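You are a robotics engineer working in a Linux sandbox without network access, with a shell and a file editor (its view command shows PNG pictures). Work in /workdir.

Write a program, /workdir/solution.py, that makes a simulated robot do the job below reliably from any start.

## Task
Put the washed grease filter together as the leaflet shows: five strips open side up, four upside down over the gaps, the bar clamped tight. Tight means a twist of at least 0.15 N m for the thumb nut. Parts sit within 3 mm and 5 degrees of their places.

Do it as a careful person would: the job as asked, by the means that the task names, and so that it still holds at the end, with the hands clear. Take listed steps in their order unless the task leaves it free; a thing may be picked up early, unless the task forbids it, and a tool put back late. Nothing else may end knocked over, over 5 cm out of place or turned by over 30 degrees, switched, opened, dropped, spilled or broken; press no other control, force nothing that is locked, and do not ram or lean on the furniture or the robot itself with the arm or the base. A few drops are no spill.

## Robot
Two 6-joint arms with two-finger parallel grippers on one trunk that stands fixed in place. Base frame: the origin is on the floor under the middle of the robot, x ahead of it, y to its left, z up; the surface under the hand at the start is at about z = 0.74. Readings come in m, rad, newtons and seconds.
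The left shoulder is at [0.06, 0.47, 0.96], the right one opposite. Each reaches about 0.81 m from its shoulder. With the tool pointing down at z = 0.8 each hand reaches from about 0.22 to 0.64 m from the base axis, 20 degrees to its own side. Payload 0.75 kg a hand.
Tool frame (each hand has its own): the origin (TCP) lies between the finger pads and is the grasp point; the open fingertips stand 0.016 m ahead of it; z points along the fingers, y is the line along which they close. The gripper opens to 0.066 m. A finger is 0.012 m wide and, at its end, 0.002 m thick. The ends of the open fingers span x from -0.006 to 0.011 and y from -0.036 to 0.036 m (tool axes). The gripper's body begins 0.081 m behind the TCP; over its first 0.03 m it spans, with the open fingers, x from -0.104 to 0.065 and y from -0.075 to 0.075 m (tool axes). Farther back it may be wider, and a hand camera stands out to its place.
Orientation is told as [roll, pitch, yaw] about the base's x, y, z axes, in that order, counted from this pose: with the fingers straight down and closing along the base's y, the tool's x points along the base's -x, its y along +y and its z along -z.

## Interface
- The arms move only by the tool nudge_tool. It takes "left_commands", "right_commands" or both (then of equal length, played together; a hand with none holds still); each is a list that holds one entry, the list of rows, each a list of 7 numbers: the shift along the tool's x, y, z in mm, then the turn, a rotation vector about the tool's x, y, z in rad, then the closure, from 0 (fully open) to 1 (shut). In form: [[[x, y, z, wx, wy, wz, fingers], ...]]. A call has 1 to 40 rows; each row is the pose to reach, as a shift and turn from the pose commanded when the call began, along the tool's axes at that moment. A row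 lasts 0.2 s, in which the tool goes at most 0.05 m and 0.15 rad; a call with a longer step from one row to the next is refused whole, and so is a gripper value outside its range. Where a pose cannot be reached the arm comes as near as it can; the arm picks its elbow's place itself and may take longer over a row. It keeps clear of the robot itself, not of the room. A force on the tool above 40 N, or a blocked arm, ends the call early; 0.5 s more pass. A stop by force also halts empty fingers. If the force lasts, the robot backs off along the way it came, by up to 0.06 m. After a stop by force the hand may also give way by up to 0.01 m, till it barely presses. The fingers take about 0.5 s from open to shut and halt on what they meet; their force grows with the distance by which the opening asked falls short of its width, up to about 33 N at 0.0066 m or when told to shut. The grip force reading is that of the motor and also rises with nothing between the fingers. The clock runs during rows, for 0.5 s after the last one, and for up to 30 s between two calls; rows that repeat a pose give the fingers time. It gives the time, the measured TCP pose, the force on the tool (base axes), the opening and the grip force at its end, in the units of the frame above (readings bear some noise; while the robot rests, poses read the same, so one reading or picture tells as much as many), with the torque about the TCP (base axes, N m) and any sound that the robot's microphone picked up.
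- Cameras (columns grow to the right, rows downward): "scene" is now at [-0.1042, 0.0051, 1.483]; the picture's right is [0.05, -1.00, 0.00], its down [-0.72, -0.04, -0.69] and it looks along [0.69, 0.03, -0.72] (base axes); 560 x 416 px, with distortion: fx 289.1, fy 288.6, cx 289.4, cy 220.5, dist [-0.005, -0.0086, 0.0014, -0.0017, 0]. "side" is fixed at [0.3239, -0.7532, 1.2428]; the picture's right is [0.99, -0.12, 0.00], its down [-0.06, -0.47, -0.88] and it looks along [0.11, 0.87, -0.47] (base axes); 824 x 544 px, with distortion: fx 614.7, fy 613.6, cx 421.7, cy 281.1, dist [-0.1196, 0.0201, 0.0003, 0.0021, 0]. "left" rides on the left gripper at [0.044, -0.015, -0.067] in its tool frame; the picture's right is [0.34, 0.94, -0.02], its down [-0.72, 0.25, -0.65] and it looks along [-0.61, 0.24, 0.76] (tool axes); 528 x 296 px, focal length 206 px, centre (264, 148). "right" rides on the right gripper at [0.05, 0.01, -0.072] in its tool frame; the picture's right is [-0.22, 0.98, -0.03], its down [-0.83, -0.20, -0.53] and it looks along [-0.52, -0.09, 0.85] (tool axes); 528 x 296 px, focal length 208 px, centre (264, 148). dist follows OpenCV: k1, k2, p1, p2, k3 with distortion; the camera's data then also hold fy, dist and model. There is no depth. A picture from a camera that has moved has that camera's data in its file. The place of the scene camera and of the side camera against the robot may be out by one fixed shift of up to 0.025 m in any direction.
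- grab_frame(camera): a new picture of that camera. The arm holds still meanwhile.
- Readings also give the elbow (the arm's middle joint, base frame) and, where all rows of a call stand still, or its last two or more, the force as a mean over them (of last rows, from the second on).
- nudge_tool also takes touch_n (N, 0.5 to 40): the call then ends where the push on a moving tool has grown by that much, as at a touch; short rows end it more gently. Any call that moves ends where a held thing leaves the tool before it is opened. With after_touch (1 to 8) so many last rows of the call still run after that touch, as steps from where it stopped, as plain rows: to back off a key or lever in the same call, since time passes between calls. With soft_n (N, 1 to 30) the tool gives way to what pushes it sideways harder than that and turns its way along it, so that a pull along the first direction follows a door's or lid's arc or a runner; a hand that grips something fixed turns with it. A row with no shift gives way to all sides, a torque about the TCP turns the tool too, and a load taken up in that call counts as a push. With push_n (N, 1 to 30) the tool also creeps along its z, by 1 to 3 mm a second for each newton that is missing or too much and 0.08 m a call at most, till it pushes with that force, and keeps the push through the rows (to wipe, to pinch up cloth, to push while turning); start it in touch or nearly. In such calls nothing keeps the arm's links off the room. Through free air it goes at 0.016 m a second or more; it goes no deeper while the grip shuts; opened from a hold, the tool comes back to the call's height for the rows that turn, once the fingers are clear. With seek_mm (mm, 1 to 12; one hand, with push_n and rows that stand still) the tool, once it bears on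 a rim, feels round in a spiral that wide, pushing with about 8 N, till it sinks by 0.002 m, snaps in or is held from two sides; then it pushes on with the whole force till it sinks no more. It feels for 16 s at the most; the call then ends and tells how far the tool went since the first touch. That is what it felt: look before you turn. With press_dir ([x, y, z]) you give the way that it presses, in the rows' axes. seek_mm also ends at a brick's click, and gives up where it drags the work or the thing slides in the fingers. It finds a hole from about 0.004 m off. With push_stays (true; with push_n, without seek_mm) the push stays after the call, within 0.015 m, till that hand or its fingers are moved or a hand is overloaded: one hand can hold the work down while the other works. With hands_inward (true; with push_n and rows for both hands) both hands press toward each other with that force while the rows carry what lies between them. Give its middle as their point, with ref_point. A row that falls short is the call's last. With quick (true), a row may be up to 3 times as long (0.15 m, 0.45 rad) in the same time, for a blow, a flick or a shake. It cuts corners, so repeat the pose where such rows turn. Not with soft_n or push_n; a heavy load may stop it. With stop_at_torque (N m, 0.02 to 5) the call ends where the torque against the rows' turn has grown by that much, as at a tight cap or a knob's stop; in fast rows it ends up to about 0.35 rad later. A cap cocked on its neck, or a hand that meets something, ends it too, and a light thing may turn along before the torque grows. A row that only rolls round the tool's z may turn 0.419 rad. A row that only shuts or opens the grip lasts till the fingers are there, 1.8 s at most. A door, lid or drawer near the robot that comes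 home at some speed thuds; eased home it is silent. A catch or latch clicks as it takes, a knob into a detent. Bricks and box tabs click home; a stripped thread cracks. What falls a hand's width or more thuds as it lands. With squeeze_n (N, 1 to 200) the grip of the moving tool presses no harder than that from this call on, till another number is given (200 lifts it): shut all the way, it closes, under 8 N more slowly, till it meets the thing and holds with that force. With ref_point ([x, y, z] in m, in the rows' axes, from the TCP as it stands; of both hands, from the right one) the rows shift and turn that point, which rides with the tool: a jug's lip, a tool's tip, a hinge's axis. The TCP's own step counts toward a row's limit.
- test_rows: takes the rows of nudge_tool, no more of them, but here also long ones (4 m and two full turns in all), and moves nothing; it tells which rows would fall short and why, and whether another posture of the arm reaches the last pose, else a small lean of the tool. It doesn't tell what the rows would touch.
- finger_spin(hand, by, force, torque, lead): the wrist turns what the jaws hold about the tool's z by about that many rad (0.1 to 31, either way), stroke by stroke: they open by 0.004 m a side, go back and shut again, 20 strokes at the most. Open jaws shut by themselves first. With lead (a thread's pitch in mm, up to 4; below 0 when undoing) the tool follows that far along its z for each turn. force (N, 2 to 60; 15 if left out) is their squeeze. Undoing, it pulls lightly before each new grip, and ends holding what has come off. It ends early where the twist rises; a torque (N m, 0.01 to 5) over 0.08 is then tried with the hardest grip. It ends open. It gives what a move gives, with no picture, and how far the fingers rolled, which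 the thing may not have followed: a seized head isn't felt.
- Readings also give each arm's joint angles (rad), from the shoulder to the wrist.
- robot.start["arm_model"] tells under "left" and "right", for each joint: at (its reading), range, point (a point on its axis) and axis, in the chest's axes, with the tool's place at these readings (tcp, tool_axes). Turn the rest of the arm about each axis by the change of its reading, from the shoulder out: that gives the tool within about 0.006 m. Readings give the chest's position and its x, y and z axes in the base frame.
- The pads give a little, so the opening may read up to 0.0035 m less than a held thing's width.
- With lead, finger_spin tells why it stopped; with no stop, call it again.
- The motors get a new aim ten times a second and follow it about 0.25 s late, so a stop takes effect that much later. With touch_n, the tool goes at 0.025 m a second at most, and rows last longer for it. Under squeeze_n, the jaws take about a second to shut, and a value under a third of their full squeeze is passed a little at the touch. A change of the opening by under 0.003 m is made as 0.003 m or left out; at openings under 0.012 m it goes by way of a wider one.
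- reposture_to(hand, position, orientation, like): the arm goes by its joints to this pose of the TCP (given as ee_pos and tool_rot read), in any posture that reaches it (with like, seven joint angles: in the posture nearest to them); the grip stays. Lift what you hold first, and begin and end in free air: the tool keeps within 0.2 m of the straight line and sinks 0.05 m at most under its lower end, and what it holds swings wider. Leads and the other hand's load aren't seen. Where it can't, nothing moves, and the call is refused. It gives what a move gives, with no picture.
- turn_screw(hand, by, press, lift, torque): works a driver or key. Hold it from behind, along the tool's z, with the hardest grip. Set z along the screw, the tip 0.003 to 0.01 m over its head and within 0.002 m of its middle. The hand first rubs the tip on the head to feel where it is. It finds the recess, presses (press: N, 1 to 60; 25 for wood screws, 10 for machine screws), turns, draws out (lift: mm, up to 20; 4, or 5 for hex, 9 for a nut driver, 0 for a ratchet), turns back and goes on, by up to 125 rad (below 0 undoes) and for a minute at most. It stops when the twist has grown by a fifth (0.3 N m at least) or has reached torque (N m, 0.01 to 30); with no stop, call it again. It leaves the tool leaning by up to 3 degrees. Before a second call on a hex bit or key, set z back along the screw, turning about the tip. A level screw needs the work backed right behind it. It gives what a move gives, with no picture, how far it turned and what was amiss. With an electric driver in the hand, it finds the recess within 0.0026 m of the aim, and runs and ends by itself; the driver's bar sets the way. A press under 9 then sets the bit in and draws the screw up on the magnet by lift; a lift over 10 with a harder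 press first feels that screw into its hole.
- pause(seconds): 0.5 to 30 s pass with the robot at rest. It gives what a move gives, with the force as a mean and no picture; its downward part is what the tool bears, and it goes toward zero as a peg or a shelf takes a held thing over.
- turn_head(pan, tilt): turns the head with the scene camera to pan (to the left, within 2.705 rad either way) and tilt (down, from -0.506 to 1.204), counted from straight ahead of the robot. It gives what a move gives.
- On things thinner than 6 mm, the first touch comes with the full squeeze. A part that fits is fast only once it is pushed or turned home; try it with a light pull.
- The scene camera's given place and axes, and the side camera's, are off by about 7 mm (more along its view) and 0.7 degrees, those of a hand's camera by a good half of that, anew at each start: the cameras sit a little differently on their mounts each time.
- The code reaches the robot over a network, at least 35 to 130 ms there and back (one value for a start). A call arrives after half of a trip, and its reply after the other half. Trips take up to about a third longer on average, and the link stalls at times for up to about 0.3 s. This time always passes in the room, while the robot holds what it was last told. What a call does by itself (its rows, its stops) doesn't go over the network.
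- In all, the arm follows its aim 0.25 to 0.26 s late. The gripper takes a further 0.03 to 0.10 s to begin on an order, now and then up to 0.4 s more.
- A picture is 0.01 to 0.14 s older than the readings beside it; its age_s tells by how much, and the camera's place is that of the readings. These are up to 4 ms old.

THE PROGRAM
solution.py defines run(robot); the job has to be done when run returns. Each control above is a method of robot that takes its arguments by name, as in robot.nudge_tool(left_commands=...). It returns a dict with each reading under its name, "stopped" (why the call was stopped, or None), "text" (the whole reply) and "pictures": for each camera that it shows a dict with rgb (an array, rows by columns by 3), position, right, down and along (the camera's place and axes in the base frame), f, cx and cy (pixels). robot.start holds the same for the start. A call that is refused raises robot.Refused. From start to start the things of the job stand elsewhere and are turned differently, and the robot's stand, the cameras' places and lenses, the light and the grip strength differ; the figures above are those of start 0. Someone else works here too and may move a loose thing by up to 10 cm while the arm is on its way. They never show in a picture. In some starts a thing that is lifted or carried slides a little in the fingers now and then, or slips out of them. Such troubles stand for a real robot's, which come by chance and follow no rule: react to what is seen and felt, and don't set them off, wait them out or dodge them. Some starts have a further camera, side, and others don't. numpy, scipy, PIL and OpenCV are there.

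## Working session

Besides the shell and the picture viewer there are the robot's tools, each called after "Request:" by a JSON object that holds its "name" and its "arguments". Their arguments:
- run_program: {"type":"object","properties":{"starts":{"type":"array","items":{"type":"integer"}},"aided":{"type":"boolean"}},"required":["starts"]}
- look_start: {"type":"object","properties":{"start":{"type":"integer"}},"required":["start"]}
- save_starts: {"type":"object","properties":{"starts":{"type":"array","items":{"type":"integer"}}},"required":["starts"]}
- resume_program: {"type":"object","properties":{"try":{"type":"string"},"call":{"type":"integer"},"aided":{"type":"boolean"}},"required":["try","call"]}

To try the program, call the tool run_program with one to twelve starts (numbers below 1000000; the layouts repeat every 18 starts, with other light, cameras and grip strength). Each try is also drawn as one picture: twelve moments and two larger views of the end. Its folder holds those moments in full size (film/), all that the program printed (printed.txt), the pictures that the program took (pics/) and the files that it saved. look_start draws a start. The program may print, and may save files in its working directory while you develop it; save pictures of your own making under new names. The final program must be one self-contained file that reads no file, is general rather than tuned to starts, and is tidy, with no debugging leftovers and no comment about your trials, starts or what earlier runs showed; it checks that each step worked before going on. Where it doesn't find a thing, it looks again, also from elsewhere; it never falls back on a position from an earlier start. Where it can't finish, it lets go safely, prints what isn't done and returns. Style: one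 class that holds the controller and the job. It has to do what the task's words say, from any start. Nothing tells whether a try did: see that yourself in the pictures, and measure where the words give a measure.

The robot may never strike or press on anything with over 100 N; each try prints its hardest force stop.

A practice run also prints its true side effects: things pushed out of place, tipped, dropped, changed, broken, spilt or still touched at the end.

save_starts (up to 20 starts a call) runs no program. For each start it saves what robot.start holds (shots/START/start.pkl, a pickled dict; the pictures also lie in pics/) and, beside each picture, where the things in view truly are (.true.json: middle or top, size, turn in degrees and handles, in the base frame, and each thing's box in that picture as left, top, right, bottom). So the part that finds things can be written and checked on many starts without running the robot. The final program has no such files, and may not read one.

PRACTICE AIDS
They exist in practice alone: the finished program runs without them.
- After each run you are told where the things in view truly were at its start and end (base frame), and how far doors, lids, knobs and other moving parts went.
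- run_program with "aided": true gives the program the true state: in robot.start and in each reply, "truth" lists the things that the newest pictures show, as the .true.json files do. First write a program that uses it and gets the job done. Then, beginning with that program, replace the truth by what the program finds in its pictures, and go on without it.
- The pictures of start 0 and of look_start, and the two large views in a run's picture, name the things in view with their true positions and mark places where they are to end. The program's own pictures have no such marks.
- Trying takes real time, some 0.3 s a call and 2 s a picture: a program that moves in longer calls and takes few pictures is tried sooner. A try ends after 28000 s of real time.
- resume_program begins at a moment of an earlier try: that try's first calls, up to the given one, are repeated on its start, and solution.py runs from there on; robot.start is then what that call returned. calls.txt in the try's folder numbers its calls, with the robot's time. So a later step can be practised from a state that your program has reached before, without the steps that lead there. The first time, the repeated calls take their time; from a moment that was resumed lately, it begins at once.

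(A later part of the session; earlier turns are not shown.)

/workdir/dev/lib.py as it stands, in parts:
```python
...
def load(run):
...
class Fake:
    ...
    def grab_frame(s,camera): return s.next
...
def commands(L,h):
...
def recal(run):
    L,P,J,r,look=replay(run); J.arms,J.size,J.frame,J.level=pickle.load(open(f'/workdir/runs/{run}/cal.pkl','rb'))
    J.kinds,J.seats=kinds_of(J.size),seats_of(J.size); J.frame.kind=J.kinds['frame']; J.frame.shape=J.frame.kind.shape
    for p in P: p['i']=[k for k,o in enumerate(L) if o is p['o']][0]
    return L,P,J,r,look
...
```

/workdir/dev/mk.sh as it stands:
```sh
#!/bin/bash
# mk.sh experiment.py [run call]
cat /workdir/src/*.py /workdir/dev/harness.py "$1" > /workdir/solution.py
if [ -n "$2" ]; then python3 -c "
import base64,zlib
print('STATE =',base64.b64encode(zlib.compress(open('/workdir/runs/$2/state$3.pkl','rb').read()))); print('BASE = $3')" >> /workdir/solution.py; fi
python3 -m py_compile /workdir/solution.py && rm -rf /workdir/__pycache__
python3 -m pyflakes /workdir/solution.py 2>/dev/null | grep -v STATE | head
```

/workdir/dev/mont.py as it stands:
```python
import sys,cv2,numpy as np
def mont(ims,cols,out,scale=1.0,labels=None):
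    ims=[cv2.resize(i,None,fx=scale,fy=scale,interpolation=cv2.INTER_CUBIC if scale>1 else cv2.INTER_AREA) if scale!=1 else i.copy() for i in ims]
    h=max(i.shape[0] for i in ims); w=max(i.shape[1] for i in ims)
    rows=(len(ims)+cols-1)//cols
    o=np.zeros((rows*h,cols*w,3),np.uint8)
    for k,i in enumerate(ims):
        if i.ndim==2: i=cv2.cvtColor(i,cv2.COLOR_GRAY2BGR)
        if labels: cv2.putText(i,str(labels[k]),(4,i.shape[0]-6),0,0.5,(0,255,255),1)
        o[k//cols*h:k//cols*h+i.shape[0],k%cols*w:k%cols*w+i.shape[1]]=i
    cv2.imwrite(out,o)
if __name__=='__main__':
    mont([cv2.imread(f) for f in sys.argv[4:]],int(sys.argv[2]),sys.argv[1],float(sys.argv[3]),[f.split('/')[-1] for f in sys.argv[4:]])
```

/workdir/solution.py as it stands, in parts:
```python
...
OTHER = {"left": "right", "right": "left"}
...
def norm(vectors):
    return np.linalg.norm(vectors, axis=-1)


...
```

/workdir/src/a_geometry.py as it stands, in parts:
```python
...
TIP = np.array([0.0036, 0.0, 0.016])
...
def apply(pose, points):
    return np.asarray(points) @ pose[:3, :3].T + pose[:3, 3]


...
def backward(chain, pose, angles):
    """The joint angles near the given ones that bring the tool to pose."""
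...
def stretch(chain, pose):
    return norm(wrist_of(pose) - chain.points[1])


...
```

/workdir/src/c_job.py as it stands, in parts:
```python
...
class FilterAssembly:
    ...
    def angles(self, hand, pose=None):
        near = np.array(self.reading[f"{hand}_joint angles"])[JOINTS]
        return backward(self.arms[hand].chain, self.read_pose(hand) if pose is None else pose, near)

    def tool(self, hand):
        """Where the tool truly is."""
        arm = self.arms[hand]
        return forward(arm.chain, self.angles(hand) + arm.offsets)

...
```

```bash
cd /workdir; awk '/call 2[4-9][0-9]$/{f=1} f' runs/032_start47/printed.txt | cut -c1-150 | head -150
```

```text
MOVE upper strip right cost 1.0 lean 0.32 [15.  0.  5.] seat -74 call 277
   found err [ 1.7 -0.1 -1.4] tilt 0/180 0.90 0.81 moved 0.7
   settle 2 [-0.6 -0.7 -0.8]
   down [-1.   0.4 -0.4]
   gap 30.7 of 31.3 32.7
   frame 0.64 352 [ 0.4 -0.2 -1. ]
   own 152 [ 0.1 -0.   0.4]
   hold 0.89 [ -0.4  -0.2   0.8 -15.8  -1.9  -0.8] err [ 0.8  0.4 -1.8] tilt 1/179
   settle 4 [ 0.1 -0.5  0.6  0.2  0.1  0.6]
   in [-0.4  0.9  1.5] [-7.1, -11.5, 1.1]
   in [-0.9  0.8  1.5] [-7.4, -11.2, 1.3]
   settle 1 [-0.4  0.   2.2]
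   shut 30.7 of 31.3 [-3.0, -6.6, 4.0]
   frame 0.64 590 [-0.2  0.3 -0.6]
   UNSEATED 0.93 [ 0.4  1.9 -0.1  2.5 -0.2  6. ] TRUE [-2.3  1.8 20. ]
MOVE upper strip left cost 0.4 lean 0.16 [15.  0.  5.] seat -74 call 309
   found err [ 1.3 -0.2 -1. ] tilt 0/180 0.84 0.76 moved 0.6
   frame 0.69 135 [-0.5 -0.6  8.3]
   settle 1 [ 0.4 -0.1  0.6]
   down [-0.7 -1.   0.7]
   gap 30.7 of 31.3 33.2
   settle 5 [ 1.9  1.4 -0.2]
   shut 30.4 of 31.3 [6.2, -5.7, 4.7]
   frame 0.60 805 [ 0.2  0.5 -8.7]
   UNSEATED 0.94 [ 0.1 -1.9 -0.4 -0.9  0.7 -1.2] TRUE [ 1.8  1.3 20. ]
MOVE upper strip left cost 0.4 lean 0.16 [15.  0.  5.] seat -74 call 334
   found err [ 0.8  0.2 -1. ] tilt 0/180 0.88 0.79 moved 0.5
   frame 0.71 138 [-0.1 -0.4  7.7]
   settle 2 [ 0.8  0.3 -2.2]
   down [ 0.2  0.6 -0.8]
   gap 30.7 of 31.3 33.0
   settle 5 [ 3.8  2.3 -1.9]
   shut 23.5 of 31.3 [-1.2, 4.8, 14.8]
Setback: the left arm stopped short: row 1 (row 1: the arm can't take that pose from this posture; short by 0.0 m and 0.052 rad)
   at call 351
   refind [0.58 0.58 0.31 0.31 0.3  0.27 0.27]
   seated 0.79 [ 0.4 -1.1 -0.3  2.5 -1.  -0.9] TRUE [-11.5  -0.5  12. ]
   seated 0.55 [ 0.2 -0.3 -0.2  2.1  0.3  8.7] TRUE [-12.  -3.  12.]
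   seated 0.81 [ 0.4 -0.3 -0.1  3.4 -0.1 -1.5] TRUE [-11.9  -1.4  12. ]
   seated 0.79 [ 0.2 -0.5 -0.2 -0.6 -0.4 -0.7] TRUE [-11.6  -1.7  12. ]
   seated 0.77 [ 0.4 -0.  -0.1 -4.2 -1.3  0.4] TRUE [-11.3  -2.1  12. ]
stock
   u 0.91 err [ 1.5  1.5 -1.2] tilt 0/180
   b 0.91 err [ 0.8 -0.2 -0.7] tilt 0/0
   u 0.88 err [ 2.3  0.9 -1.4] tilt 0/180
   n 0.88 err [-1.8 -0.7 -0.7] tilt 0/0
   n 0.87 err [ 0.9 -0.1 -1.2] tilt 0/0
   u 0.78 err [ 1.3  0.8 -1. ] tilt 0/180
   t 0.70 err [ 0.9  0.3 -0.5] tilt 1/90
restock
   u 0.91 err [ 1.5  1.5 -1.2] tilt 0/180
   b 0.91 err [ 0.8 -0.2 -0.7] tilt 0/0
   u 0.88 err [ 2.3  0.9 -1.4] tilt 0/180
   n 0.88 err [-1.8 -0.7 -0.7] tilt 0/0
   n 0.87 err [ 0.9 -0.1 -1.2] tilt 0/0
   u 0.86 err [ 1.3  0.8 -1. ] tilt 0/180
   u 0.61 err [1.5 3.3 2.6] tilt 20/90
MOVE upper strip left cost 2.8 lean 0.00 [0. 0. 9.] [0.53 0.25] call 421
   found err [0.5 3.5 2.4] tilt 20/90 0.65 0.49 moved 1.1
Setback: the upper strip isn't where it was
   at call 425
   refind [0.54 0.54 0.28 0.32 0.29 0.26 0.27]
   seated 0.78 [ 0.4 -1.2 -0.2  2.  -0.8 -5.1] TRUE [ 0.3  1.8 12. ]
   UNSEATED 0.43 [ 0.2  0.4 -0.  -0.1 -0.1 13.5] TRUE [-0.2 -0.6 12. ]
   seated 0.77 [ 0.6 -0.5 -0.1  2.6 -0.  -5. ] TRUE [-0.1  1.  12. ]
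   seated 0.77 [ 0.3 -0.5 -0.2 -1.5 -0.7 -2.3] TRUE [ 0.2  0.6 12. ]
   seated 0.77 [ 0.5 -0.1 -0.  -4.  -1.2 -0.5] TRUE [ 0.5  0.3 12. ]
stock
   u 0.93 err [ 1.4  1.4 -1.4] tilt 0/180
   b 0.88 err [ 0.7 -0.2 -0.7] tilt 0/0
   n 0.88 err [-1.9 -0.8 -0.8] tilt 0/0
   u 0.87 err [ 2.4  0.9 -1.6] tilt 0/180
   n 0.87 err [ 0.8 -0.1 -1.4] tilt 0/0
   u 0.86 err [ 1.1  0.7 -1. ] tilt 0/180
   l 0.64 err [ -3.7 -12.5  -3.9] tilt 0/0
   t 0.69 err [-1.5  9.6  7.1] tilt 9/0
restock
   u 0.93 err [ 1.4  1.4 -1.4] tilt 0/180
   u 0.89 err [ 1.3  0.8 -1.4] tilt 0/180
   b 0.88 err [ 0.7 -0.2 -0.7] tilt 0/0
   n 0.88 err [-1.9 -0.8 -0.8] tilt 0/0
   u 0.87 err [ 2.4  0.9 -1.6] tilt 0/180
   n 0.87 err [ 0.8 -0.1 -1.4] tilt 0/0
   l 0.67 err [ 0.5 19.2 -3.9] tilt 0/0
   u 0.61 err [-0.5 17.8 13.9] tilt 7/0
MOVE upper strip left cost 1.6 lean 0.00 [0. 0. 5.] [0.53 0.25] call 498
   found err [ 2.6 18.7 14.8] tilt 7/0 0.65 0.55 moved 3.3
   settle 3 [-0.8  0.1 -0.5]
   down [ 2.5 -1.5  8.2]
Setback: the fingers didn't get down round the upper strip
   at call 507
   refind [0.55 0.58 0.3  0.31 0.23 0.29 0.29]
   seated 0.79 [ 0.6 -1.  -0.2  1.4 -0.8 -4. ] TRUE [ 0.3  1.9 12. ]
   seated 0.83 [ 0.8 -0.4 -0.   3.3  0.5 -2.9] TRUE [-0.1  1.  12. ]
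   seated 0.77 [ 0.7 -0.4 -0.1 -1.4  0.5 -2.6] TRUE [ 0.2  0.6 12. ]
   seated 0.80 [ 0.4  0.1 -0.1 -3.  -0.9  1.3] TRUE [ 0.5  0.2 12. ]
stock
   u 0.92 err [ 1.5  1.3 -1.6] tilt 0/180
   b 0.90 err [ 0.7 -0.2 -0.7] tilt 0/0
   n 0.89 err [-1.9 -0.8 -0.9] tilt 0/0
   u 0.88 err [ 2.5  0.9 -1.8] tilt 0/180
   n 0.87 err [ 0.6 -0.3 -1.6] tilt 0/0
   u 0.85 err [ 1.3  0.8 -1.4] tilt 0/180
   l 0.65 err [ 0.5  0.2 15.7] tilt 3/180
   u 0.61 err [ 0.  17.7  8.6] tilt 30/0
restock
   u 0.92 err [ 1.5  1.3 -1.6] tilt 0/180
   b 0.90 err [ 0.7 -0.2 -0.7] tilt 0/0
   u 0.90 err [ 1.5  0.9 -1.6] tilt 0/180
   n 0.89 err [-1.9 -0.8 -0.9] tilt 0/0
   u 0.88 err [ 2.5  0.9 -1.8] tilt 0/180
   n 0.87 err [ 0.6 -0.3 -1.6] tilt 0/0
   l 0.69 err [ 3.8 19.  -0.2] tilt 1/0
   u 0.59 err [1.7 2.9 1.5] tilt 23/90
MOVE upper strip left cost 1.0 lean 0.00 [0. 0. 5.] [0.53 0.25] call 582
   found err [2.6 2.1 1.1] tilt 23/90 0.59 0.44 moved 1.2
Setback: the upper strip isn't where it was
   at call 586
   refind [0.52 0.52 0.29 0.31 0.26 0.29 0.28]
   seated 0.78 [ 0.5 -1.2 -0.1  1.9 -0.3 -5.5] TRUE [ 0.3  1.8 12. ]
   seated 0.82 [ 0.7 -0.5 -0.1  2.9 -0.4 -4.6] TRUE [-0.1  1.  12. ]
   seated 0.80 [ 0.5 -0.5 -0.2 -1.4 -0.4 -2.3] TRUE [ 0.2  0.6 12. ]
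   seated 0.77 [ 0.5 -0.   0.  -3.8 -0.8 -0.5] TRUE [ 0.5  0.3 12. ]
stock
   b 0.92 err [ 0.7 -0.2 -0.6] tilt 0/0
   u 0.91 err [ 1.5  1.3 -1.8] tilt 0/180
   u 0.89 err [ 2.4  0.8 -1.9] tilt 0/180
   n 0.88 err [-1.9 -0.7 -0.8] tilt 0/0
   n 0.87 err [ 0.7 -0.3 -1.7] tilt 0/0
   u 0.85 err [ 1.4  0.8 -1.6] tilt 0/180
   l 0.61 err [ 0.6  0.6 15.6] tilt 2/180
   u 0.59 err [ 0.2 17.7  8.7] tilt 29/0
restock
   b 0.92 err [ 0.7 -0.2 -0.6] tilt 0/0
   u 0.91 err [ 1.5  1.3 -1.8] tilt 0/180
   u 0.91 err [ 1.4  0.8 -1.7] tilt 0/180
   u 0.89 err [ 2.4  0.8 -1.9] tilt 0/180
   n 0.88 err [-1.9 -0.7 -0.8] tilt 0/0
   n 0.87 err [ 0.7 -0.3 -1.7] tilt 0/0
   l 0.63 err [ 0.3 20.1 -3.9] tilt 0/0
   u 0.61 err [ 0.1 17.8  8.5] tilt 29/0
MOVE upper strip left cost 4.4 lean 0.00 [0. 0. 5.] [0.53 0.25] call 660
   found err [ 1.6 17.4  7.8] tilt 29/0 0.56 0.42 moved 1.7
Setback: the upper strip isn't where it was
   at call 664
   refind [0.52 0.52 0.28 0.32 0.27 0.29 0.3 ]
   seated 0.76 [ 0.8 -1.1 -0.2  2.3 -0.9 -5.7] TRUE [ 0.3  1.8 12. ]
   seated 0.83 [ 0.5 -0.5 -0.   3.2  0.  -4.4] TRUE [-0.1  1.  12. ]
   seated 0.77 [ 0.5 -0.5 -0.1 -2.  -0.3 -3.2] TRUE [ 0.2  0.6 12. ]
   seated 0.78 [ 0.5  0.1  0.1 -3.5 -0.2  1. ] TRUE [ 0.5  0.3 12. ]
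```

```bash
cd /workdir; cat dev/lib.py | head -90; cat dev/ctx.sh; sed -n 335,353p runs/032_start47/calls.txt | cut -c1-260
```

```text
import sys,time,pickle,glob,os
sys.path.insert(0,'/workdir/dev')
from mont import mont
exec(compile(''.join(open(f).read() for f in sorted(glob.glob('/workdir/src/*.py'))),'core','exec'))
np.set_printoptions(precision=2,suppress=True,linewidth=200)
cv2.setNumThreads(1)
def load(run):
    f=open(f'/workdir/runs/{run}/log.pkl','rb'); L=pickle.load(f); P=[]
    if isinstance(L,dict):
        L=[L]
        while f.peek(1): L.append(pickle.load(f))
    for o in L[1:]:
        if 'taken' in o and o.get('pictures'):
            (c,p),=o['pictures'].items(); P.append(dict(cam=c,tag=o['tag'],pic=p,o=o,img=p['rgb'][...,::-1].copy()))
    return L,P
def bgr(v):
    return np.uint8(255*cv2.cvtColor(v.lab/np.float32([1,1.5,1.5]),cv2.COLOR_Lab2BGR).clip(0,1))
COL=[(0,255,0),(255,255,0),(0,0,255),(255,0,255),(0,255,255),(255,128,0)]
def draw(v,items,sc=2,mask=True):
    im=cv2.resize(bgr(v),None,fx=sc,fy=sc,interpolation=cv2.INTER_CUBIC)
    if mask:
        cs,_=cv2.findContours(cv2.resize(v.free,im.shape[1::-1],interpolation=0),cv2.RETR_LIST,cv2.CHAIN_APPROX_NONE); cv2.drawContours(im,cs,-1,(200,80,80),1)
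    for k,p in enumerate(items):
        P=edge_samples(v,p.shape,p.pose,[o for o in items if o is not p],max(2.5,5/sc))[0]
        for u in (pixels_of(v,apply(p.pose,P))+0.5)*sc-0.5: cv2.circle(im,tuple(np.rint(u*16).astype(int)),8,COL[k%6],-1,cv2.LINE_AA,4)
    return im
def rd(o,h): return rigid(Rotation.from_euler('xyz',o[h+'_tool_rot']).as_matrix(),o[h+'_ee_pos'])@DOWN

import json
def shot(k):
    return pickle.load(open(f'/workdir/shots/{k}/start.pkl','rb')), json.load(open(f'/workdir/shots/{k}/pics/000_scene.true.json'))
DEBUG=print
class Fake:
    def __init__(s,L): s.start=L[0]
    def grab_frame(s,camera): return s.next
def replay(run):
    L,P=load(run); r=Fake(L); J=FilterAssembly(r)
    def look(p):
        J.reading=r.next=p['o']; return J.look(p['cam'])
    return L,P,J,r,look
def calibrated(k):
    L,P,J,r,look=replay(f'005_start{k}'); J.arms,J.size,J.frame,J.level=pickle.load(open(f'/workdir/dev/cal{k}.pkl','rb'))
    return L,P,J,r,look
def tpose(t):
    T=shift(*t['centre'])@turn(z=np.radians(t['yaw']))
    if t['name']=='baffle strip': return T@turn(z=np.pi/2)@turn(x=np.pi*(t['tilt']>90))
    if t['name'] in('clamp bar','filter frame','thumb nut'): T[2,3]=t['foot_top_z'][0]
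    return T
def crop(v,items,c,w,h,sc):
    im=draw(v,items,sc,False); u=np.int32(pixels_of(v,np.array(c))*sc); im=cv2.copyMakeBorder(im,h,h,w,w,0)
    return im[max(0,u[1]+h//2):u[1]+h+h//2,max(0,u[0]+w//2):u[0]+w+w//2]
def ba(G,make,free,items,root,its=10):
    """items: Record(v,size,pose,expected,others)"""
    for it in range(its):
        w=1.5 if it<3 else 0.8
        Hs=np.eye(len(free))*1e4; bs=np.zeros(len(free)); sc=[]
        sh0=make(1.0); shs=[]
        for k in free:
            setattr(G,k,getattr(G,k)+1e-5); shs.append((make(1.0).edges-sh0.edges)/1e-5); setattr(G,k,getattr(G,k)-1e-5)
        for e in items:
            sh=make(e.size); f=refine([e.v],sh,e.pose,root,e.others,expected=e.expected,widths=(w,)); e.pose=f.pose
            if f.count<8: continue
            sc.append(f.score)
            P,D,_=edge_samples(e.v,sh,e.pose,e.others,3); u,n=edge_normals(e.v,e.pose,P,D); off,st=edge_peaks(e.v,u,n,np.ceil(2.5*w+1))
            vo=st*np.exp(-.5*(off/w)**2); t=vo.sum(1); y=(vo*off).sum(1)/(t+1e-9); W=t/(t+.25)
            C=inverse(e.v.pose)@e.pose; S=apply(C,P); sl=n*e.v.focal/S[:,2:]; sl=np.c_[sl,-(sl*S[:,:2]).sum(1)/S[:,2]]@C[:3,:3]; Jc=np.c_[sl,np.cross(P,sl)]
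            A=sh.edges[:,0]; B=sh.edges[:,1]-A; tt=(((P[:,None]-A)*B).sum(2)/(B*B).sum(1)).clip(0,1); d=norm(A+tt[...,None]*B-P[:,None]); i=d.argmin(1); tt=tt[np.arange(len(P)),i][:,None]; W=W*(d.min(1)<1e-6)
            Gm=np.array([((s[i,0]*(1-tt)+s[i,1]*tt)*e.size*sl).sum(1) for s in shs]).T
            Ai=np.linalg.inv((Jc.T*W)@Jc+np.linalg.inv(root@root.T)); Bm=(Gm.T*W)@Jc
            Hs+=(Gm.T*W)@Gm-Bm@Ai@Bm.T; bs+=(Gm.T*W)@y-Bm@Ai@((Jc.T*W)@y)
        for k,x in zip(free,np.linalg.solve(Hs,bs)): setattr(G,k,getattr(G,k)+1.5*x)
        if it in(0,its//2,its-1): print(round(np.mean(sc),3),' '.join(f'{k}={getattr(G,k)*1000:.2f}' for k in free))
def commands(L,h):
    c=rd(L[0],h)
    for o in L:
        kw=o.get('kw',{})
        if o.get('call')=='reposture_to' and kw['hand']==h: c=rd({h+'_tool_rot':kw['orientation'],h+'_ee_pos':kw['position']},h)
        if h+'_commands' in kw and o['call']=='nudge_tool':
            c=c@from_vector(np.array(kw[h+'_commands'][0][-1][:6])/np.repeat([1000,1],3))
            if o['stopped']: c=rd(o,h)
        yield o,c
def recal(run):
    L,P,J,r,look=replay(run); J.arms,J.size,J.frame,J.level=pickle.load(open(f'/workdir/runs/{run}/cal.pkl','rb'))
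    J.kinds,J.seats=kinds_of(J.size),seats_of(J.size); J.frame.kind=J.kinds['frame']; J.frame.shape=J.frame.kind.shape
    for p in P: p['i']=[k for k,o in enumerate(L) if o is p['o']][0]
    return L,P,J,r,look
def state(run,call,log=None):
    L,P,J,r,look=log or recal(run); st=pickle.load(open(f'/workdir/runs/{run}/state{call}.pkl','rb')); T=st['things']
    for p in T: p.kind=J.kinds[p.name]; p.shape=p.kind.shape
    J.frame,J.parts,J.board=T[0],T[1:],st['board']
#!/bin/bash
# ctx.sh run_start call : the move that led to the setback at call
awk -v c="at call $2\$" '/^MOVE|^SCREW/{buf=""} {buf=buf"\n"$0} $0~c{print buf; exit}' /workdir/runs/$1/printed.txt | grep -v -E "^ *$|   [lunb] 0" | cut -c1-120
335 547.5 s grab_frame
336 551.5 s nudge_tool
337 551.6 s grab_frame
338 551.8 s grab_frame
339 553.1 s nudge_tool
340 554.3 s nudge_tool
341 555.4 s nudge_tool
342 556.8 s nudge_tool
343 558.0 s nudge_tool
344 559.8 s nudge_tool
345 560.9 s nudge_tool
346 562.1 s nudge_tool
347 563.3 s nudge_tool
348 564.4 s nudge_tool
349 565.6 s nudge_tool
350 571.3 s nudge_tool
351 573.4 s nudge_tool
352 574.6 s nudge_tool
353 576.5 s nudge_tool
```

```bash
cd /workdir; awk '/at call 544/{f=1} f' runs/032_start17/printed.txt | grep -vE "^   [bn] 0\.|seated|refind" | cut -c1-150 | head -120
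```

```text
   at call 544
stock
   u 0.89 err [-0.  -0.6 -0.4] tilt 0/180
   u 0.88 err [-1.1 -0.1 -0.8] tilt 0/180
   l 0.72 err [-0.4  1.5 -0.6] tilt 0/0
MOVE upper strip right cost 0.3 lean 0.16 [0. 0. 4.] seat -22 call 607
   found err [ 0.7 -0.4 -1.2] tilt 0/180 0.89 0.80 moved 1.0
   settle 4 [ 0.3  0.4 -1.1]
   down [-0.6  0.5  0.7]
   gap 27.8 of 28.7 30.1
   frame 0.59 392 [ 0.4 -0.1 -3.6]
   own 212 [0.1 0.3 0.6]
   hold 0.89 [ 1.5  0.  -1.2 17.   7.9  2.3] err [-0.2  0.4 -0.2] tilt 1/180
   settle 4 [ 0.5 -0.1  1.3  0.5 -0.1  1.7]
   in [-0.4  1.2  1. ] [-6.6, -8.4, 0.7]
   in [-0.7  1.3  3. ] [-9.3, -7.7, 4.2]
   settle 5 [-1.1 -1.3 -1.4]
   shut 27.5 of 28.7 [1.2, 1.1, 3.0]
   frame 0.60 611 [ 0.1 -0.4  1.7]
   UNSEATED 0.90 [-0.   1.9  0.2  3.4 -0.6 -1.6] TRUE [-1.6  0.8 18. ]
MOVE upper strip right cost 0.3 lean 0.16 [0. 0. 4.] seat -22 call 644
   found err [ 0.  -0.1 -0.6] tilt 0/180 0.82 0.74 moved 1.0
   frame 0.71 208 [ 0.4 -0.  -2.3]
   settle 3 [-0.3 -0.2  1.4]
   down [-1.1 -0.1  1.8]
   gap 27.8 of 28.7 30.4
   settle 3 [ 0.5 -0.8 -0.9]
   shut 27.5 of 28.7 [-3.8, -6.3, 2.5]
   frame 0.60 596 [-0.2  0.3  2.8]
MOVE upper strip right cost 0.1 lean 0.00 [0. 0. 4.] seat 22 call 668
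   found err [-1.  -0.5 -1.1] tilt 0/180 0.88 0.79 moved 0.5
   settle 2 [-0.3 -1.3 -0.2]
   down [ 0.1 -0.2  1.2]
   gap 27.8 of 28.7 30.1
Setback: the right arm stopped short: stopped in row 8 (right hand): the held thing left the tool; the commanded pose is now the measured one
   at call 678
stock
   u 0.88 err [-0.5  0.3 -1. ] tilt 0/180
   l 0.77 err [-0.2  1.9 -0.5] tilt 0/0
MOVE upper strip right cost 0.3 lean 0.16 [0. 0. 4.] seat 22 call 741
   found err [-0.8  0.5 -0.6] tilt 0/180 0.90 0.81 moved 0.5
   settle 2 [-1.   0.7 -1.4]
   down [-1.   1.1  0. ]
   gap 27.8 of 28.7 30.1
   frame 0.62 362 [ 0.8 -0.2 -3.2]
   own 205 [ 0.   0.1 -0.5]
   hold 0.82 [  0.2  -0.1   0.5  -9.1  -0.9 -11.4] err [-0.   0.2 -2.1] tilt 1/179
   settle 2 [-0.  -0.1  0.3 -0.1 -0.2  0.2]
   in [-1.3 -0.  -1.4] [9.3, 10.6, -2.8]
   in [0.6 1.3 1.3] [8.4, 11.0, -3.4]
   settle 1 [-0.  -0.3  0.1]
   shut 27.5 of 28.7 [3.7, 4.6, 3.4]
   frame 0.61 551 [ 0.1 -0.3  2.7]
MOVE lower strip right cost 0.9 lean 0.00 [27.  0.  4.] [0.39 0.01] call 771
   found err [-1.5 -0.  -0.3] tilt 0/0 0.80 0.73 moved 1.4
   settle 3 [ 0.4 -1.1 -2. ]
   down [-0.3 -0.3  1.6]
   gap 27.5 of 28.7 29.8
   hold 0.77 [ -0.8  -0.    2.2  46.1 -12.7  -6. ] err [ 0.6  1.7 -1.8] tilt 42/45
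   taker 0.80 [ 0.4 -4.1  0.6  6.4  1.6  8.6] err [ 1.1 -0.7  1.7] tilt 48/45
   settle 3 [-0.1 -1.3  2. ]
   down [4.8 3.  3.6]
   gap 0.0 of 14.7 24.1
Setback: the fingers didn't close on the tipped strip
   at call 794
stock
   l 0.65 err [-0.1  2.1 -0.6] tilt 0/0
restock
   l 0.72 err [-0.6  1.7 -1.5] tilt 3/0
MOVE lower strip right cost 1.2 lean 0.16 [27.  0.  4.] [0.39 0.01] call 868
   found err [ 0.   1.3 -1. ] tilt 3/0 0.78 0.78 moved 0.9
   settle 2 [-0.5 -0.2 -0. ]
   down [-2.1 -1.9 -0.9]
   gap 27.8 of 28.7 29.8
   hold 0.78 [ -1.9  -0.1   1.7  42.3 -36.7   3.4] err [ 1.1  2.9 -2.2] tilt 42/45
   taker 0.75 [ 0.7 -4.7  0.1  3.4 -0.   8.2] err [ 1.7 -0.2  1.5] tilt 48/45
   settle 1 [ 0.4 -1.1  0.4]
   down [ 3.5  3.9 -1.3]
   gap 23.0 of 14.7 29.0
Setback: the fingers didn't close on the tipped strip
   at call 888
stock
   l 0.72 err [-0.9  1.4  3.1] tilt 12/0
restock
   l 0.75 err [-1.2  1.8 -0.6] tilt 0/0
MOVE lower strip right cost 1.1 lean 0.16 [-27.  -0.   4.] [0.39 0.01] call 962
   found err [-0.1  1.4 -1.6] tilt 0/0 0.75 0.75 moved 1.5
   settle 3 [ 0.9 -0.7 -0.5]
   down [0.8 0.1 0.4]
   gap 27.5 of 28.7 30.0
   hold 0.80 [-1.2 -0.2  1.1 49.8 -3.7  1.2] err [ 1.6  3.1 -2. ] tilt 42/45
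   taker 0.83 [ 0.2 -4.7  0.4  2.5  0.4  1.5] err [1.8 0.3 1.8] tilt 48/45
   settle 4 [-0.6 -1.8  0.8]
   down [5.9 4.8 1.7]
   gap 0.0 of 14.7 22.5
Setback: the fingers didn't close on the tipped strip
   at call 986
stock
   l 0.70 err [-0.1  1.4 -2.2] tilt 3/0
MOVE lower strip right cost 1.6 lean 0.00 [-27.   0.   4.] [0.39 0.01] call 1054
   found err [ 0.5  0.3 -0.6] tilt 0/0 0.79 0.74 moved 2.1
   settle 3 [-0.2 -0.4 -0.4]
   down [-0.8 -0.3 -0.8]
   gap 27.5 of 28.7 30.0
   hold 0.74 [  1.5  -0.5   1.2 -20.7 -45.1 -13. ] err [ 0.   2.  -2.9] tilt 46/45
Setback: the left arm can't reach where it should go
   at call 1067
Not done: one upper strip isn't in its place; one bar isn't in its place; one nut isn't in its place; one nut isn't in its place
FINAL [-0.8 -0.5 18. ] [-1.3 -0.1 18. ] [-0.6 -0.4 18. ] [-45.6 -0.4 18. ] [258.7 120.5 13. ] [181.9 118.3  8. ] [-54.4 118.3  8. ] twists [0. 0.]

                                                                                                                                                      
calls 1082 rss 381 real 3430 cpu 947 robot 2008
```

```bash
cd /workdir/dev; export OMP_NUM_THREADS=1; cat > t27.py <<'E'
from lib import *
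run,a,b=sys.argv[1],int(sys.argv[2]),int(sys.argv[3]); h=sys.argv[4]
L,P,J,r,look=recal(run); arm=J.arms[h]
print('limits',arm.chain.limits.T,'offsets',arm.offsets)
for k,(o,c) in enumerate(commands(L,h)):
    if a<=k<=b:
        J.reading=o; q=J.angles(h); qc=backward(arm.chain,c,q); T=J.tool(h)
        print(k,o['call'][:5],'tip',(apply(T,TIP)*1000).round(1),'q',q.round(3),'q-qc',((q-qc)*1000).round(),'F',o[h+'_contact_force'],'gap %.1f'%(o[h+'_finger_gap']*1000),'st %.3f'%stretch(arm.chain,T))
E
python3 t27.py 032_start47 312 352 left
```

```text
limits [[-3.05 -1.82  0.03 -3.05 -1.83 -3.05]
 [ 3.05  1.22  3.11  3.05  2.2   3.05]] offsets [-0.01 -0.   -0.    0.03  0.02 -0.02]
312 nudge tip [445.1   4.6 797. ] q [ 0.94  1.    0.78 -0.15  1.24 -2.3 ] q-qc [-4. 25. 19. -1. -7.  7.] F [8.8, -11.3, -1.1] gap 65.9 st 0.580
313 grab_ tip [445.1   4.6 797. ] q [ 0.94  1.    0.78 -0.15  1.24 -2.3 ] q-qc [-4. 25. 19. -1. -7.  7.] F [8.8, -11.3, -1.1] gap 65.9 st 0.580
314 grab_ tip [445.1   4.6 797. ] q [ 0.94  1.    0.78 -0.15  1.24 -2.3 ] q-qc [-4. 25. 19. -1. -7.  7.] F [8.8, -11.3, -1.1] gap 65.9 st 0.580
315 nudge tip [446.    2.7 783.7] q [ 0.94  1.02  0.79 -0.15  1.2  -2.29] q-qc [-5.  3. 16.  2. -2. -7.] F [-0.2, 0.6, 2.4] gap 39.0 st 0.579
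316 nudge tip [446.5   2.  782.3] q [ 0.94  1.02  0.79 -0.15  1.19 -2.28] q-qc [ -4.   4.  19.  -7. -11.   3.] F [0.3, 1.0, 1.8] gap 39.0 st 0.579
317 nudge tip [445.3   1.  763.4] q [ 0.94  1.05  0.79 -0.15  1.16 -2.29] q-qc [-4.  7. 11.  2. -4. -3.] F [-0.7, 2.5, 1.9] gap 39.0 st 0.579
318 nudge tip [445.6   2.  763.4] q [ 0.94  1.05  0.79 -0.15  1.17 -2.28] q-qc [-3.  8. 11. -4. -0.  1.] F [-1.1, 0.9, 3.3] gap 30.7 st 0.579
319 nudge tip [445.6   1.9 763.4] q [ 0.94  1.05  0.79 -0.15  1.17 -2.28] q-qc [-3.  8. 10. -4. -0.  1.] F [-0.1, 2.1, 1.4] gap 38.7 st 0.579
320 nudge tip [446.7   0.3 764.8] q [ 0.94  1.06  0.78 -0.15  1.17 -2.29] q-qc [-0.  9. -3. -0.  7. -3.] F [2.0, -0.5, 2.3] gap 38.7 st 0.580
321 nudge tip [448.4   4.7 761.1] q [ 0.93  1.06  0.8  -0.16  1.16 -2.28] q-qc [-2.  5. 10. -5. -1.  1.] F [2.0, -0.7, 2.5] gap 38.7 st 0.579
322 nudge tip [447.8   4.9 761.9] q [ 0.93  1.05  0.8  -0.15  1.16 -2.28] q-qc [-3. -1. 19. -3. -5.  2.] F [2.0, -1.6, 1.9] gap 38.7 st 0.578
323 nudge tip [448.1   4.7 760.4] q [ 0.93  1.05  0.8  -0.16  1.16 -2.28] q-qc [ -3.  -2.  25.  -5. -13.   2.] F [1.0, -1.2, 2.6] gap 38.7 st 0.578
324 nudge tip [449.9   5.1 760.9] q [ 0.93  1.06  0.79 -0.16  1.17 -2.29] q-qc [-5.  3. 15. -7. -6. -1.] F [1.6, -1.2, 2.3] gap 38.7 st 0.580
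325 nudge tip [449.3   5.3 760.1] q [ 0.93  1.06  0.79 -0.15  1.17 -2.29] q-qc [-6.  3. 18. -3. -8. -3.] F [6.2, -5.7, 4.7] gap 30.4 st 0.579
326 nudge tip [449.3   5.4 760.1] q [ 0.93  1.06  0.79 -0.15  1.17 -2.29] q-qc [-6.  2. 19. -3. -8. -3.] F [-2.0, 3.5, -0.1] gap 37.4 st 0.579
327 nudge tip [450.6   1.5 800. ] q [ 0.93  1.    0.77 -0.15  1.23 -2.3 ] q-qc [ -2.  29.  26.  -2. -17.  10.] F [9.8, -14.2, -2.9] gap 37.4 st 0.581
328 nudge tip [421.8  34.8 854.9] q [ 0.88  0.8   0.96  0.01  1.28 -0.3 ] q-qc [ 6. 42. -8. -3. 10. -2.] F [9.9, -11.3, -0.5] gap 65.9 st 0.562
329 nudge tip [412.   51.4 884.7] q [ 0.95  0.62  1.2  -0.23  1.15  1.01] q-qc [-4. 35.  4. -1. -3.  1.] F [6.8, -7.6, -1.4] gap 65.9 st 0.531
330 grab_ tip [412.   51.4 884.7] q [ 0.95  0.62  1.2  -0.23  1.15  1.01] q-qc [-4. 35.  4. -1. -3.  1.] F [6.8, -7.6, -1.4] gap 65.9 st 0.531
331 nudge tip [471.  132.6 881.8] q [0.48 0.63 1.29 0.58 1.19 0.09] q-qc [ 0.  8. 21. -2. -7.  3.] F [-8.8, 3.4, 0.1] gap 65.9 st 0.517
332 grab_ tip [471.  132.6 881.8] q [0.48 0.63 1.29 0.58 1.19 0.09] q-qc [ 0.  8. 21. -2. -7.  3.] F [-8.8, 3.4, 0.1] gap 65.9 st 0.517
333 grab_ tip [471.  132.6 881.8] q [0.48 0.63 1.29 0.58 1.19 0.09] q-qc [ 0.  8. 21. -2. -7.  3.] F [-8.8, 3.4, 0.1] gap 65.9 st 0.517
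334 nudge tip [476.5  45.7 877.9] q [ 0.75  0.84  0.83  0.14  1.3  -0.97] q-qc [-4. 43. -7. -8.  5. 11.] F [11.6, -10.4, -0.8] gap 65.9 st 0.576
335 grab_ tip [476.5  45.7 877.9] q [ 0.75  0.84  0.83  0.14  1.3  -0.97] q-qc [-4. 43. -7. -8.  5. 11.] F [11.6, -10.4, -0.8] gap 65.9 st 0.576
336 nudge tip [447.1   7.7 798.8] q [ 0.93  1.    0.78 -0.15  1.25 -2.31] q-qc [-5. 21.  8.  1.  1.  7.] F [-4.7, 7.4, -1.0] gap 65.9 st 0.580
337 grab_ tip [447.1   7.7 798.8] q [ 0.93  1.    0.78 -0.15  1.25 -2.31] q-qc [-5. 21.  8.  1.  1.  7.] F [-4.7, 7.4, -1.0] gap 65.9 st 0.580
338 grab_ tip [447.1   7.7 798.8] q [ 0.93  1.    0.78 -0.15  1.25 -2.31] q-qc [-5. 21.  8.  1.  1.  7.] F [-4.7, 7.4, -1.0] gap 65.9 st 0.580
339 nudge tip [448.    6.5 780. ] q [ 0.93  1.02  0.8  -0.16  1.2  -2.3 ] q-qc [-4. 12.  2. -1.  1. -2.] F [0.8, -0.3, 2.7] gap 39.0 st 0.578
340 nudge tip [448.6   5.4 781.4] q [ 0.93  1.02  0.79 -0.15  1.2  -2.31] q-qc [ -4.  16. -10.  -5.   8.  -6.] F [1.3, -0.9, 2.2] gap 39.0 st 0.580
341 nudge tip [447.4   6.6 779.4] q [ 0.93  1.02  0.8  -0.15  1.2  -2.3 ] q-qc [ -5.  21. -13.  -6.  10.  -1.] F [2.2, -2.2, 1.9] gap 39.0 st 0.578
342 nudge tip [446.8   6.9 761.8] q [ 0.93  1.04  0.83 -0.15  1.15 -2.29] q-qc [-5. 10.  3. -2. -1. -0.] F [2.1, -1.1, 2.5] gap 39.0 st 0.576
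343 nudge tip [446.6   7.  761.5] q [ 0.93  1.04  0.82 -0.15  1.15 -2.29] q-qc [-5. 12. -1. -3.  2.  1.] F [-2.4, 4.2, 1.7] gap 30.7 st 0.576
344 nudge tip [446.6   7.  761.5] q [ 0.93  1.04  0.83 -0.16  1.15 -2.29] q-qc [-4. 11.  2. -4. -0.  3.] F [2.9, -2.5, -0.3] gap 38.7 st 0.576
345 nudge tip [450.9   7.2 762.9] q [ 0.93  1.05  0.8  -0.16  1.16 -2.28] q-qc [-10.   3.   8.  -8.  -0.  -2.] F [3.4, -0.8, 3.3] gap 39.0 st 0.578
346 nudge tip [451.    9.3 760.3] q [ 0.93  1.05  0.81 -0.16  1.16 -2.29] q-qc [-17.  -3.  25. -12.  -8.  -7.] F [3.1, 1.3, 3.3] gap 39.2 st 0.578
347 nudge tip [451.5   5.8 763.9] q [ 0.93  1.06  0.78 -0.16  1.18 -2.29] q-qc [-18.   3.   2. -11.   8.  -8.] F [-4.7, 10.9, 7.0] gap 39.4 st 0.580
348 nudge tip [452.6   6.3 762.1] q [ 0.93  1.06  0.78 -0.16  1.18 -2.28] q-qc [-21.   8.  -4. -16.  10.  -4.] F [5.2, 0.7, 4.6] gap 39.4 st 0.581
349 nudge tip [451.7   6.2 759.2] q [ 0.93  1.07  0.78 -0.16  1.17 -2.28] q-qc [-22.  11.  -1. -16.   3.  -2.] F [1.8, 1.3, 4.5] gap 39.4 st 0.580
350 nudge tip [449.7  -2.2 771.6] q [ 0.94  1.05  0.77 -0.16  1.17 -2.28] q-qc [-12.  -5. -10. -14.   5.  -3.] F [-1.2, 4.8, 14.8] gap 23.5 st 0.581
351 nudge tip [453.7  -1.7 778.6] q [ 0.94  1.04  0.77 -0.17  1.18 -2.29] q-qc [-15. -13. -16. -22.  11.  -5.] F [1.9, -2.9, -0.2] gap 37.4 st 0.581
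352 nudge tip [453.9  -2.1 778.7] q [ 0.94  1.04  0.77 -0.16  1.17 -2.29] q-qc [-15. -13. -16. -22.   9.  -5.] F [5.6, -7.5, -0.6] gap 44.5 st 0.581
```

```bash
cd /workdir; ls runs/032_start47/ | grep state | head -20; cat > dev/e7.py <<'E'
def main(r):
    import base64, zlib
    def show(k):
        r.grab_frame(camera=CAMS[0]); tr = r.grab_frame(camera=CAMS[1]).get('truth')
        print(k, r.last[CAMS[0] + '_ee_pos'], r.last[CAMS[0] + '_finger_gap'], [(t['centre'], t['tilt'], t['yaw']) for t in tr if t['name'] == 'filter frame' or ('strip' in t['name'] and norm(np.array(t['centre']) - r.last[CAMS[0] + '_ee_pos']) < 0.07)])
    show(-1)
    for k, (name, kw) in enumerate(_pk.loads(zlib.decompress(base64.b64decode(CALLS)))):
        getattr(r, name)(**kw)
        if name != 'grab_frame': show(k)
E
cat > dev/mkreplay.sh <<'E'
#!/bin/bash
# mkreplay.sh run first last hand : repeats calls first+1..last with pictures
cd /workdir; bash dev/mk.sh dev/e7.py; cd dev; python3 - >> ../solution.py <<P
from lib import *
import base64,zlib
L,P=load('$1')
print('CALLS =',base64.b64encode(zlib.compress(pickle.dumps([(o['call'],o['kw']) for o in L[$2+1:$3+1]]))))
print('CAMS =',('$4',OTHER['$4']))
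P
E
bash dev/mkreplay.sh 032_start47 338 351 left; tail -c 200 solution.py
```

```text
state111.pkl
state152.pkl
state179.pkl
state209.pkl
state238.pkl
state276.pkl
state308.pkl
state333.pkl
state351.pkl
state420.pkl
state425.pkl
state497.pkl
state507.pkl
state581.pkl
state586.pkl
state659.pkl
state664.pkl
state737.pkl
state742.pkl
state814.pkl
DN3bPK3sit14095FCHBmgwNDk7jstRO6C2pSI1FhAga9dqHu2NSMd/4WY1DWMsBw7Ave+Fd3k9ZB/vFchi4+spn4GlB5nZyQyI6WTKaeiaqr8GLBzy9qNNe6/A/LwTlvETKSP0/Enbur/k7rwyKW79Mmy+58idxgxKJdj8CfqnaaS'
CAMS = ('left', 'right')
```

Request:
{"name": "resume_program", "arguments": {"try": "032_start47", "call": 338, "aided": true}}

```text
start 47: the program ran to its end; ended at 571 s after 41 calls; force stops 0; side effects: the hand isn't clear of filter high1; picture: runs/033_start47/film.png
truly, at the start (base frame, m): filter frame middle [0.475, 0.074, 0.769], turned -98.0 degrees; baffle strip middle [0.508, 0.254, 0.754], turned 85.0 degrees; baffle strip middle [0.494, 0.322, 0.754], turned 82.0 degrees; baffle strip middle [0.524, 0.384, 0.754], turned 86.0 degrees; baffle strip middle [0.51, 0.436, 0.754], turned 84.0 degrees; baffle strip middle [0.571, 0.486, 0.754], turned -100.0 degrees; baffle strip middle [0.426, -0.089, 0.754], turned -105.0 degrees; baffle strip middle [0.427, -0.15, 0.754], turned -99.0 degrees; baffle strip middle [0.433, -0.203, 0.754], turned -99.0 degrees; baffle strip middle [0.405, -0.288, 0.754], turned -109.0 degrees; clamp bar middle [0.351, 0.106, 0.759], turned 78.0 degrees; thumb nut middle [0.39, 0.439, 0.754], turned -92.0 degrees; thumb nut middle [0.303, 0.166, 0.754], turned -15.0 degrees; filter parts board middle [0.439, 0.096, 0.739], turned -99.0 degrees
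truly, at the end (base frame, m): filter frame middle [0.473, 0.072, 0.769], turned -98.0 degrees; baffle strip middle [0.48, 0.121, 0.757], turned 82.0 degrees; baffle strip middle [0.473, 0.072, 0.757], turned 82.0 degrees; baffle strip middle [0.467, 0.023, 0.757], turned 82.0 degrees; baffle strip middle [0.487, 0.17, 0.757], turned 82.0 degrees; baffle strip middle [0.46, -0.026, 0.757], turned -98.0 degrees; baffle strip middle [0.426, -0.091, 0.754], turned -104.0 degrees; baffle strip middle [0.463, -0.003, 0.765], turned -98.0 degrees; baffle strip middle [0.433, -0.203, 0.754], turned -99.0 degrees; baffle strip middle [0.405, -0.288, 0.754], turned -109.0 degrees; clamp bar middle [0.351, 0.106, 0.759], turned 78.0 degrees; thumb nut middle [0.39, 0.439, 0.754], turned -92.0 degrees; thumb nut middle [0.303, 0.166, 0.754], turned -15.0 degrees; filter parts board middle [0.439, 0.096, 0.739], turned -99.0 degrees; leaflet middle [0.762, 0.137, 0.866], turned -109.0 degrees
441, 0.0049, 0.8142] 0.0659 [([0.473, 0.074, 0.769], 0, -98.0), ([0.467, 0.025, 0.757], 0, 82.0), ([0.46, -0.023, 0.757], 0, -98.0), ([0.462, 0.003, 0.765], 180, -98.0)]
0 [0.4422, 0.0034, 0.7954] 0.039 [([0.473, 0.074, 0.769], 0, -98.0), ([0.467, 0.025, 0.757], 0, 82.0), ([0.46, -0.023, 0.757], 0, -98.0), ([0.462, 0.003, 0.765], 180, -98.0)]
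1 [0.4425, 0.002, 0.7963] 0.039 [([0.473, 0.074, 0.769], 0, -98.0), ([0.467, 0.025, 0.757], 0, 82.0), ([0.46, -0.023, 0.757], 0, -98.0), ([0.462, 0.003, 0.765], 180, -98.0)]
2 [0.4414, 0.0038, 0.7942] 0.039 [([0.473, 0.074, 0.769], 0, -98.0), ([0.467, 0.025, 0.757], 0, 82.0), ([0.46, -0.023, 0.757], 0, -98.0), ([0.462, 0.003, 0.765], 180, -98.0)]
3 [0.4406, 0.0035, 0.7777] 0.039 [([0.473, 0.074, 0.769], 0, -98.0), ([0.467, 0.025, 0.757], 0, 82.0), ([0.46, -0.023, 0.757], 0, -98.0), ([0.462, 0.003, 0.765], 180, -98.0)]
4 [0.4403, 0.0034, 0.7775] 0.0307 [([0.473, 0.074, 0.769], 0, -98.0), ([0.467, 0.025, 0.757], 0, 82.0), ([0.46, -0.023, 0.757], 0, -98.0), ([0.462, 0.004, 0.765], 180, -98.0)]
5 [0.4403, 0.0034, 0.7775] 0.0387 [([0.473, 0.074, 0.769], 0, -98.0), ([0.467, 0.025, 0.757], 0, 82.0), ([0.46, -0.023, 0.757], 0, -98.0), ([0.462, 0.004, 0.765], 180, -98.0)]
6 [0.4441, 0.0022, 0.7796] 0.039 [([0.473, 0.074, 0.769], 0, -98.0), ([0.467, 0.025, 0.757], 0, 82.0), ([0.46, -0.023, 0.757], 0, -98.0), ([0.462, 0.008, 0.767], 135, -98.0)]
7 [0.4395, 0.0027, 0.7713] 0.0387 [([0.473, 0.074, 0.769], 0, -98.0), ([0.467, 0.025, 0.757], 0, 82.0), ([0.46, -0.023, 0.757], 0, -98.0), ([0.462, 0.005, 0.765], 151, -98.0)]
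8 [0.4404, -0.0028, 0.776] 0.0387 [([0.473, 0.074, 0.769], 0, -98.0), ([0.467, 0.025, 0.757], 0, 82.0), ([0.46, -0.023, 0.757], 0, -98.0), ([0.463, 0.002, 0.765], 180, -97.0)]
9 [0.4376, -0.0039, 0.7739] 0.0387 [([0.473, 0.074, 0.769], 0, -98.0), ([0.467, 0.025, 0.757], 0, 82.0), ([0.46, -0.023, 0.757], 0, -98.0), ([0.463, 0.0, 0.765], 180, -96.0)]
10 [0.4368, -0.0044, 0.7732] 0.0387 [([0.473, 0.074, 0.769], 0, -98.0), ([0.467, 0.025, 0.757], 0, 82.0), ([0.46, -0.023, 0.757], 0, -98.0), ([0.463, -0.002, 0.765], 180, -98.0)]
11 [0.4367, -0.0035, 0.7719] 0.0304 [([0.473, 0.072, 0.769], 0, -98.0), ([0.467, 0.023, 0.757], 0, 82.0), ([0.46, -0.026, 0.757], 0, -98.0), ([0.463, -0.003, 0.765], 180, -98.0)]
12 [0.4367, -0.0035, 0.7719] 0.0374 [([0.473, 0.072, 0.769], 0, -98.0), ([0.467, 0.023, 0.757], 0, 82.0), ([0.46, -0.026, 0.757], 0, -98.0), ([0.463, -0.003, 0.765], 180, -98.0)]
calls 42 rss 97 real 34 cpu 0 robot 570
```

```bash
cd /workdir/dev; cat mont.py; python3 - <<'E'
from lib import *
L,P=load('033_start47')
for o in L:
    if o.get('call')=='nudge_tool': print(np.array(o['kw']['left_commands'][0]).round(3)*[1,1,1,1000,1000,1000,1],o['t'])
ims=[p['img'] for p in P]
sel=[ims[2*k+j] for k in (4,5,6,7,8) for j in (0,1)]
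cv2.imwrite('/workdir/v/a.png',np.vstack([np.hstack(sel[2*i:2*i+2]) for i in range(5)]))
E
```

```text
import sys,cv2,numpy as np
def mont(ims,cols,out,scale=1.0,labels=None):
    ims=[cv2.resize(i,None,fx=scale,fy=scale,interpolation=cv2.INTER_CUBIC if scale>1 else cv2.INTER_AREA) if scale!=1 else i.copy() for i in ims]
    h=max(i.shape[0] for i in ims); w=max(i.shape[1] for i in ims)
    rows=(len(ims)+cols-1)//cols
    o=np.zeros((rows*h,cols*w,3),np.uint8)
    for k,i in enumerate(ims):
        if i.ndim==2: i=cv2.cvtColor(i,cv2.COLOR_GRAY2BGR)
        if labels: cv2.putText(i,str(labels[k]),(4,i.shape[0]-6),0,0.5,(0,255,255),1)
        o[k//cols*h:k//cols*h+i.shape[0],k%cols*w:k%cols*w+i.shape[1]]=i
    cv2.imwrite(out,o)
if __name__=='__main__':
    mont([cv2.imread(f) for f in sys.argv[4:]],int(sys.argv[2]),sys.argv[1],float(sys.argv[3]),[f.split('/')[-1] for f in sys.argv[4:]])
[[ -4.07  -1.89  14.65  11.   -11.    -3.     0.41]
 [ -5.36  -1.37  20.24   8.    -8.    -6.     0.41]
 [ -6.66  -0.85  25.83   6.    -6.    -6.     0.41]] 553.1
[[ 17.3    0.71 -26.73 -28.    39.    -0.     0.41]
 [ 17.3    0.71 -26.73 -28.    39.    -0.     0.41]
 [ -0.83   0.74  -0.    -4.    -4.    -2.     0.41]] 554.4
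[[ 16.56  -0.31 -27.18 -26.    43.    -0.     0.41]
 [ 16.56  -0.31 -27.18 -26.    43.    -0.     0.41]
 [ -1.47  -0.48  -0.44  -1.    -0.    -2.     0.41]] 555.6
[[ 1.63  1.33 -1.75 -8.    8.    3.    0.41]
 [-1.75 -0.03  9.32  0.    0.    3.    0.41]
 [-2.6  -0.08 13.99  0.    0.    1.    0.41]
 [-3.44 -0.12 18.65  0.    1.    1.    0.41]] 557.1
[[0. 0. 0. 0. 0. 0. 1.]
 [0. 0. 0. 0. 0. 0. 1.]] 558.4
[[0.   0.   0.   0.   0.   0.   0.41]
 [0.   0.   0.   0.   0.   0.   0.41]] 560.3
[[ 19.78   3.46 -25.08 -26.    41.    -8.     0.41]
 [ 19.78   3.46 -25.08 -26.    41.    -8.     0.41]
 [  1.01   2.56   1.75  -0.    -2.   -11.     0.41]] 561.6
[[ 16.68   3.81 -25.97 -27.    41.     7.     0.41]
 [ 16.68   3.81 -25.97 -27.    41.     7.     0.41]
 [ -2.06   2.62   0.91  -1.    -2.     5.     0.41]] 562.9
[[ 17.67   3.49 -27.5  -28.    42.     2.     0.41]
 [ 17.67   3.49 -27.5  -28.    42.     2.     0.41]
 [ -1.     2.36  -0.53  -2.    -1.     0.     0.41]] 564.2
[[ 17.39   2.05 -26.25 -27.    42.     3.     0.41]
 [ 17.39   2.05 -26.25 -27.    42.     3.     0.41]
 [ -1.3    0.78   0.7   -1.    -0.     1.     0.41]] 565.5
[[ 17.19   2.28 -26.88 -28.    41.     5.     0.41]
 [ 17.19   2.28 -26.88 -28.    41.     5.     0.41]
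 [ -1.5    0.95   0.05  -2.    -1.     2.     0.41]] 566.8
[[0. 0. 0. 0. 0. 0. 1.]
 [0. 0. 0. 0. 0. 0. 1.]] 568.1
[[0.   0.   0.   0.   0.   0.   0.43]
 [0.   0.   0.   0.   0.   0.   0.43]] 570.4
```

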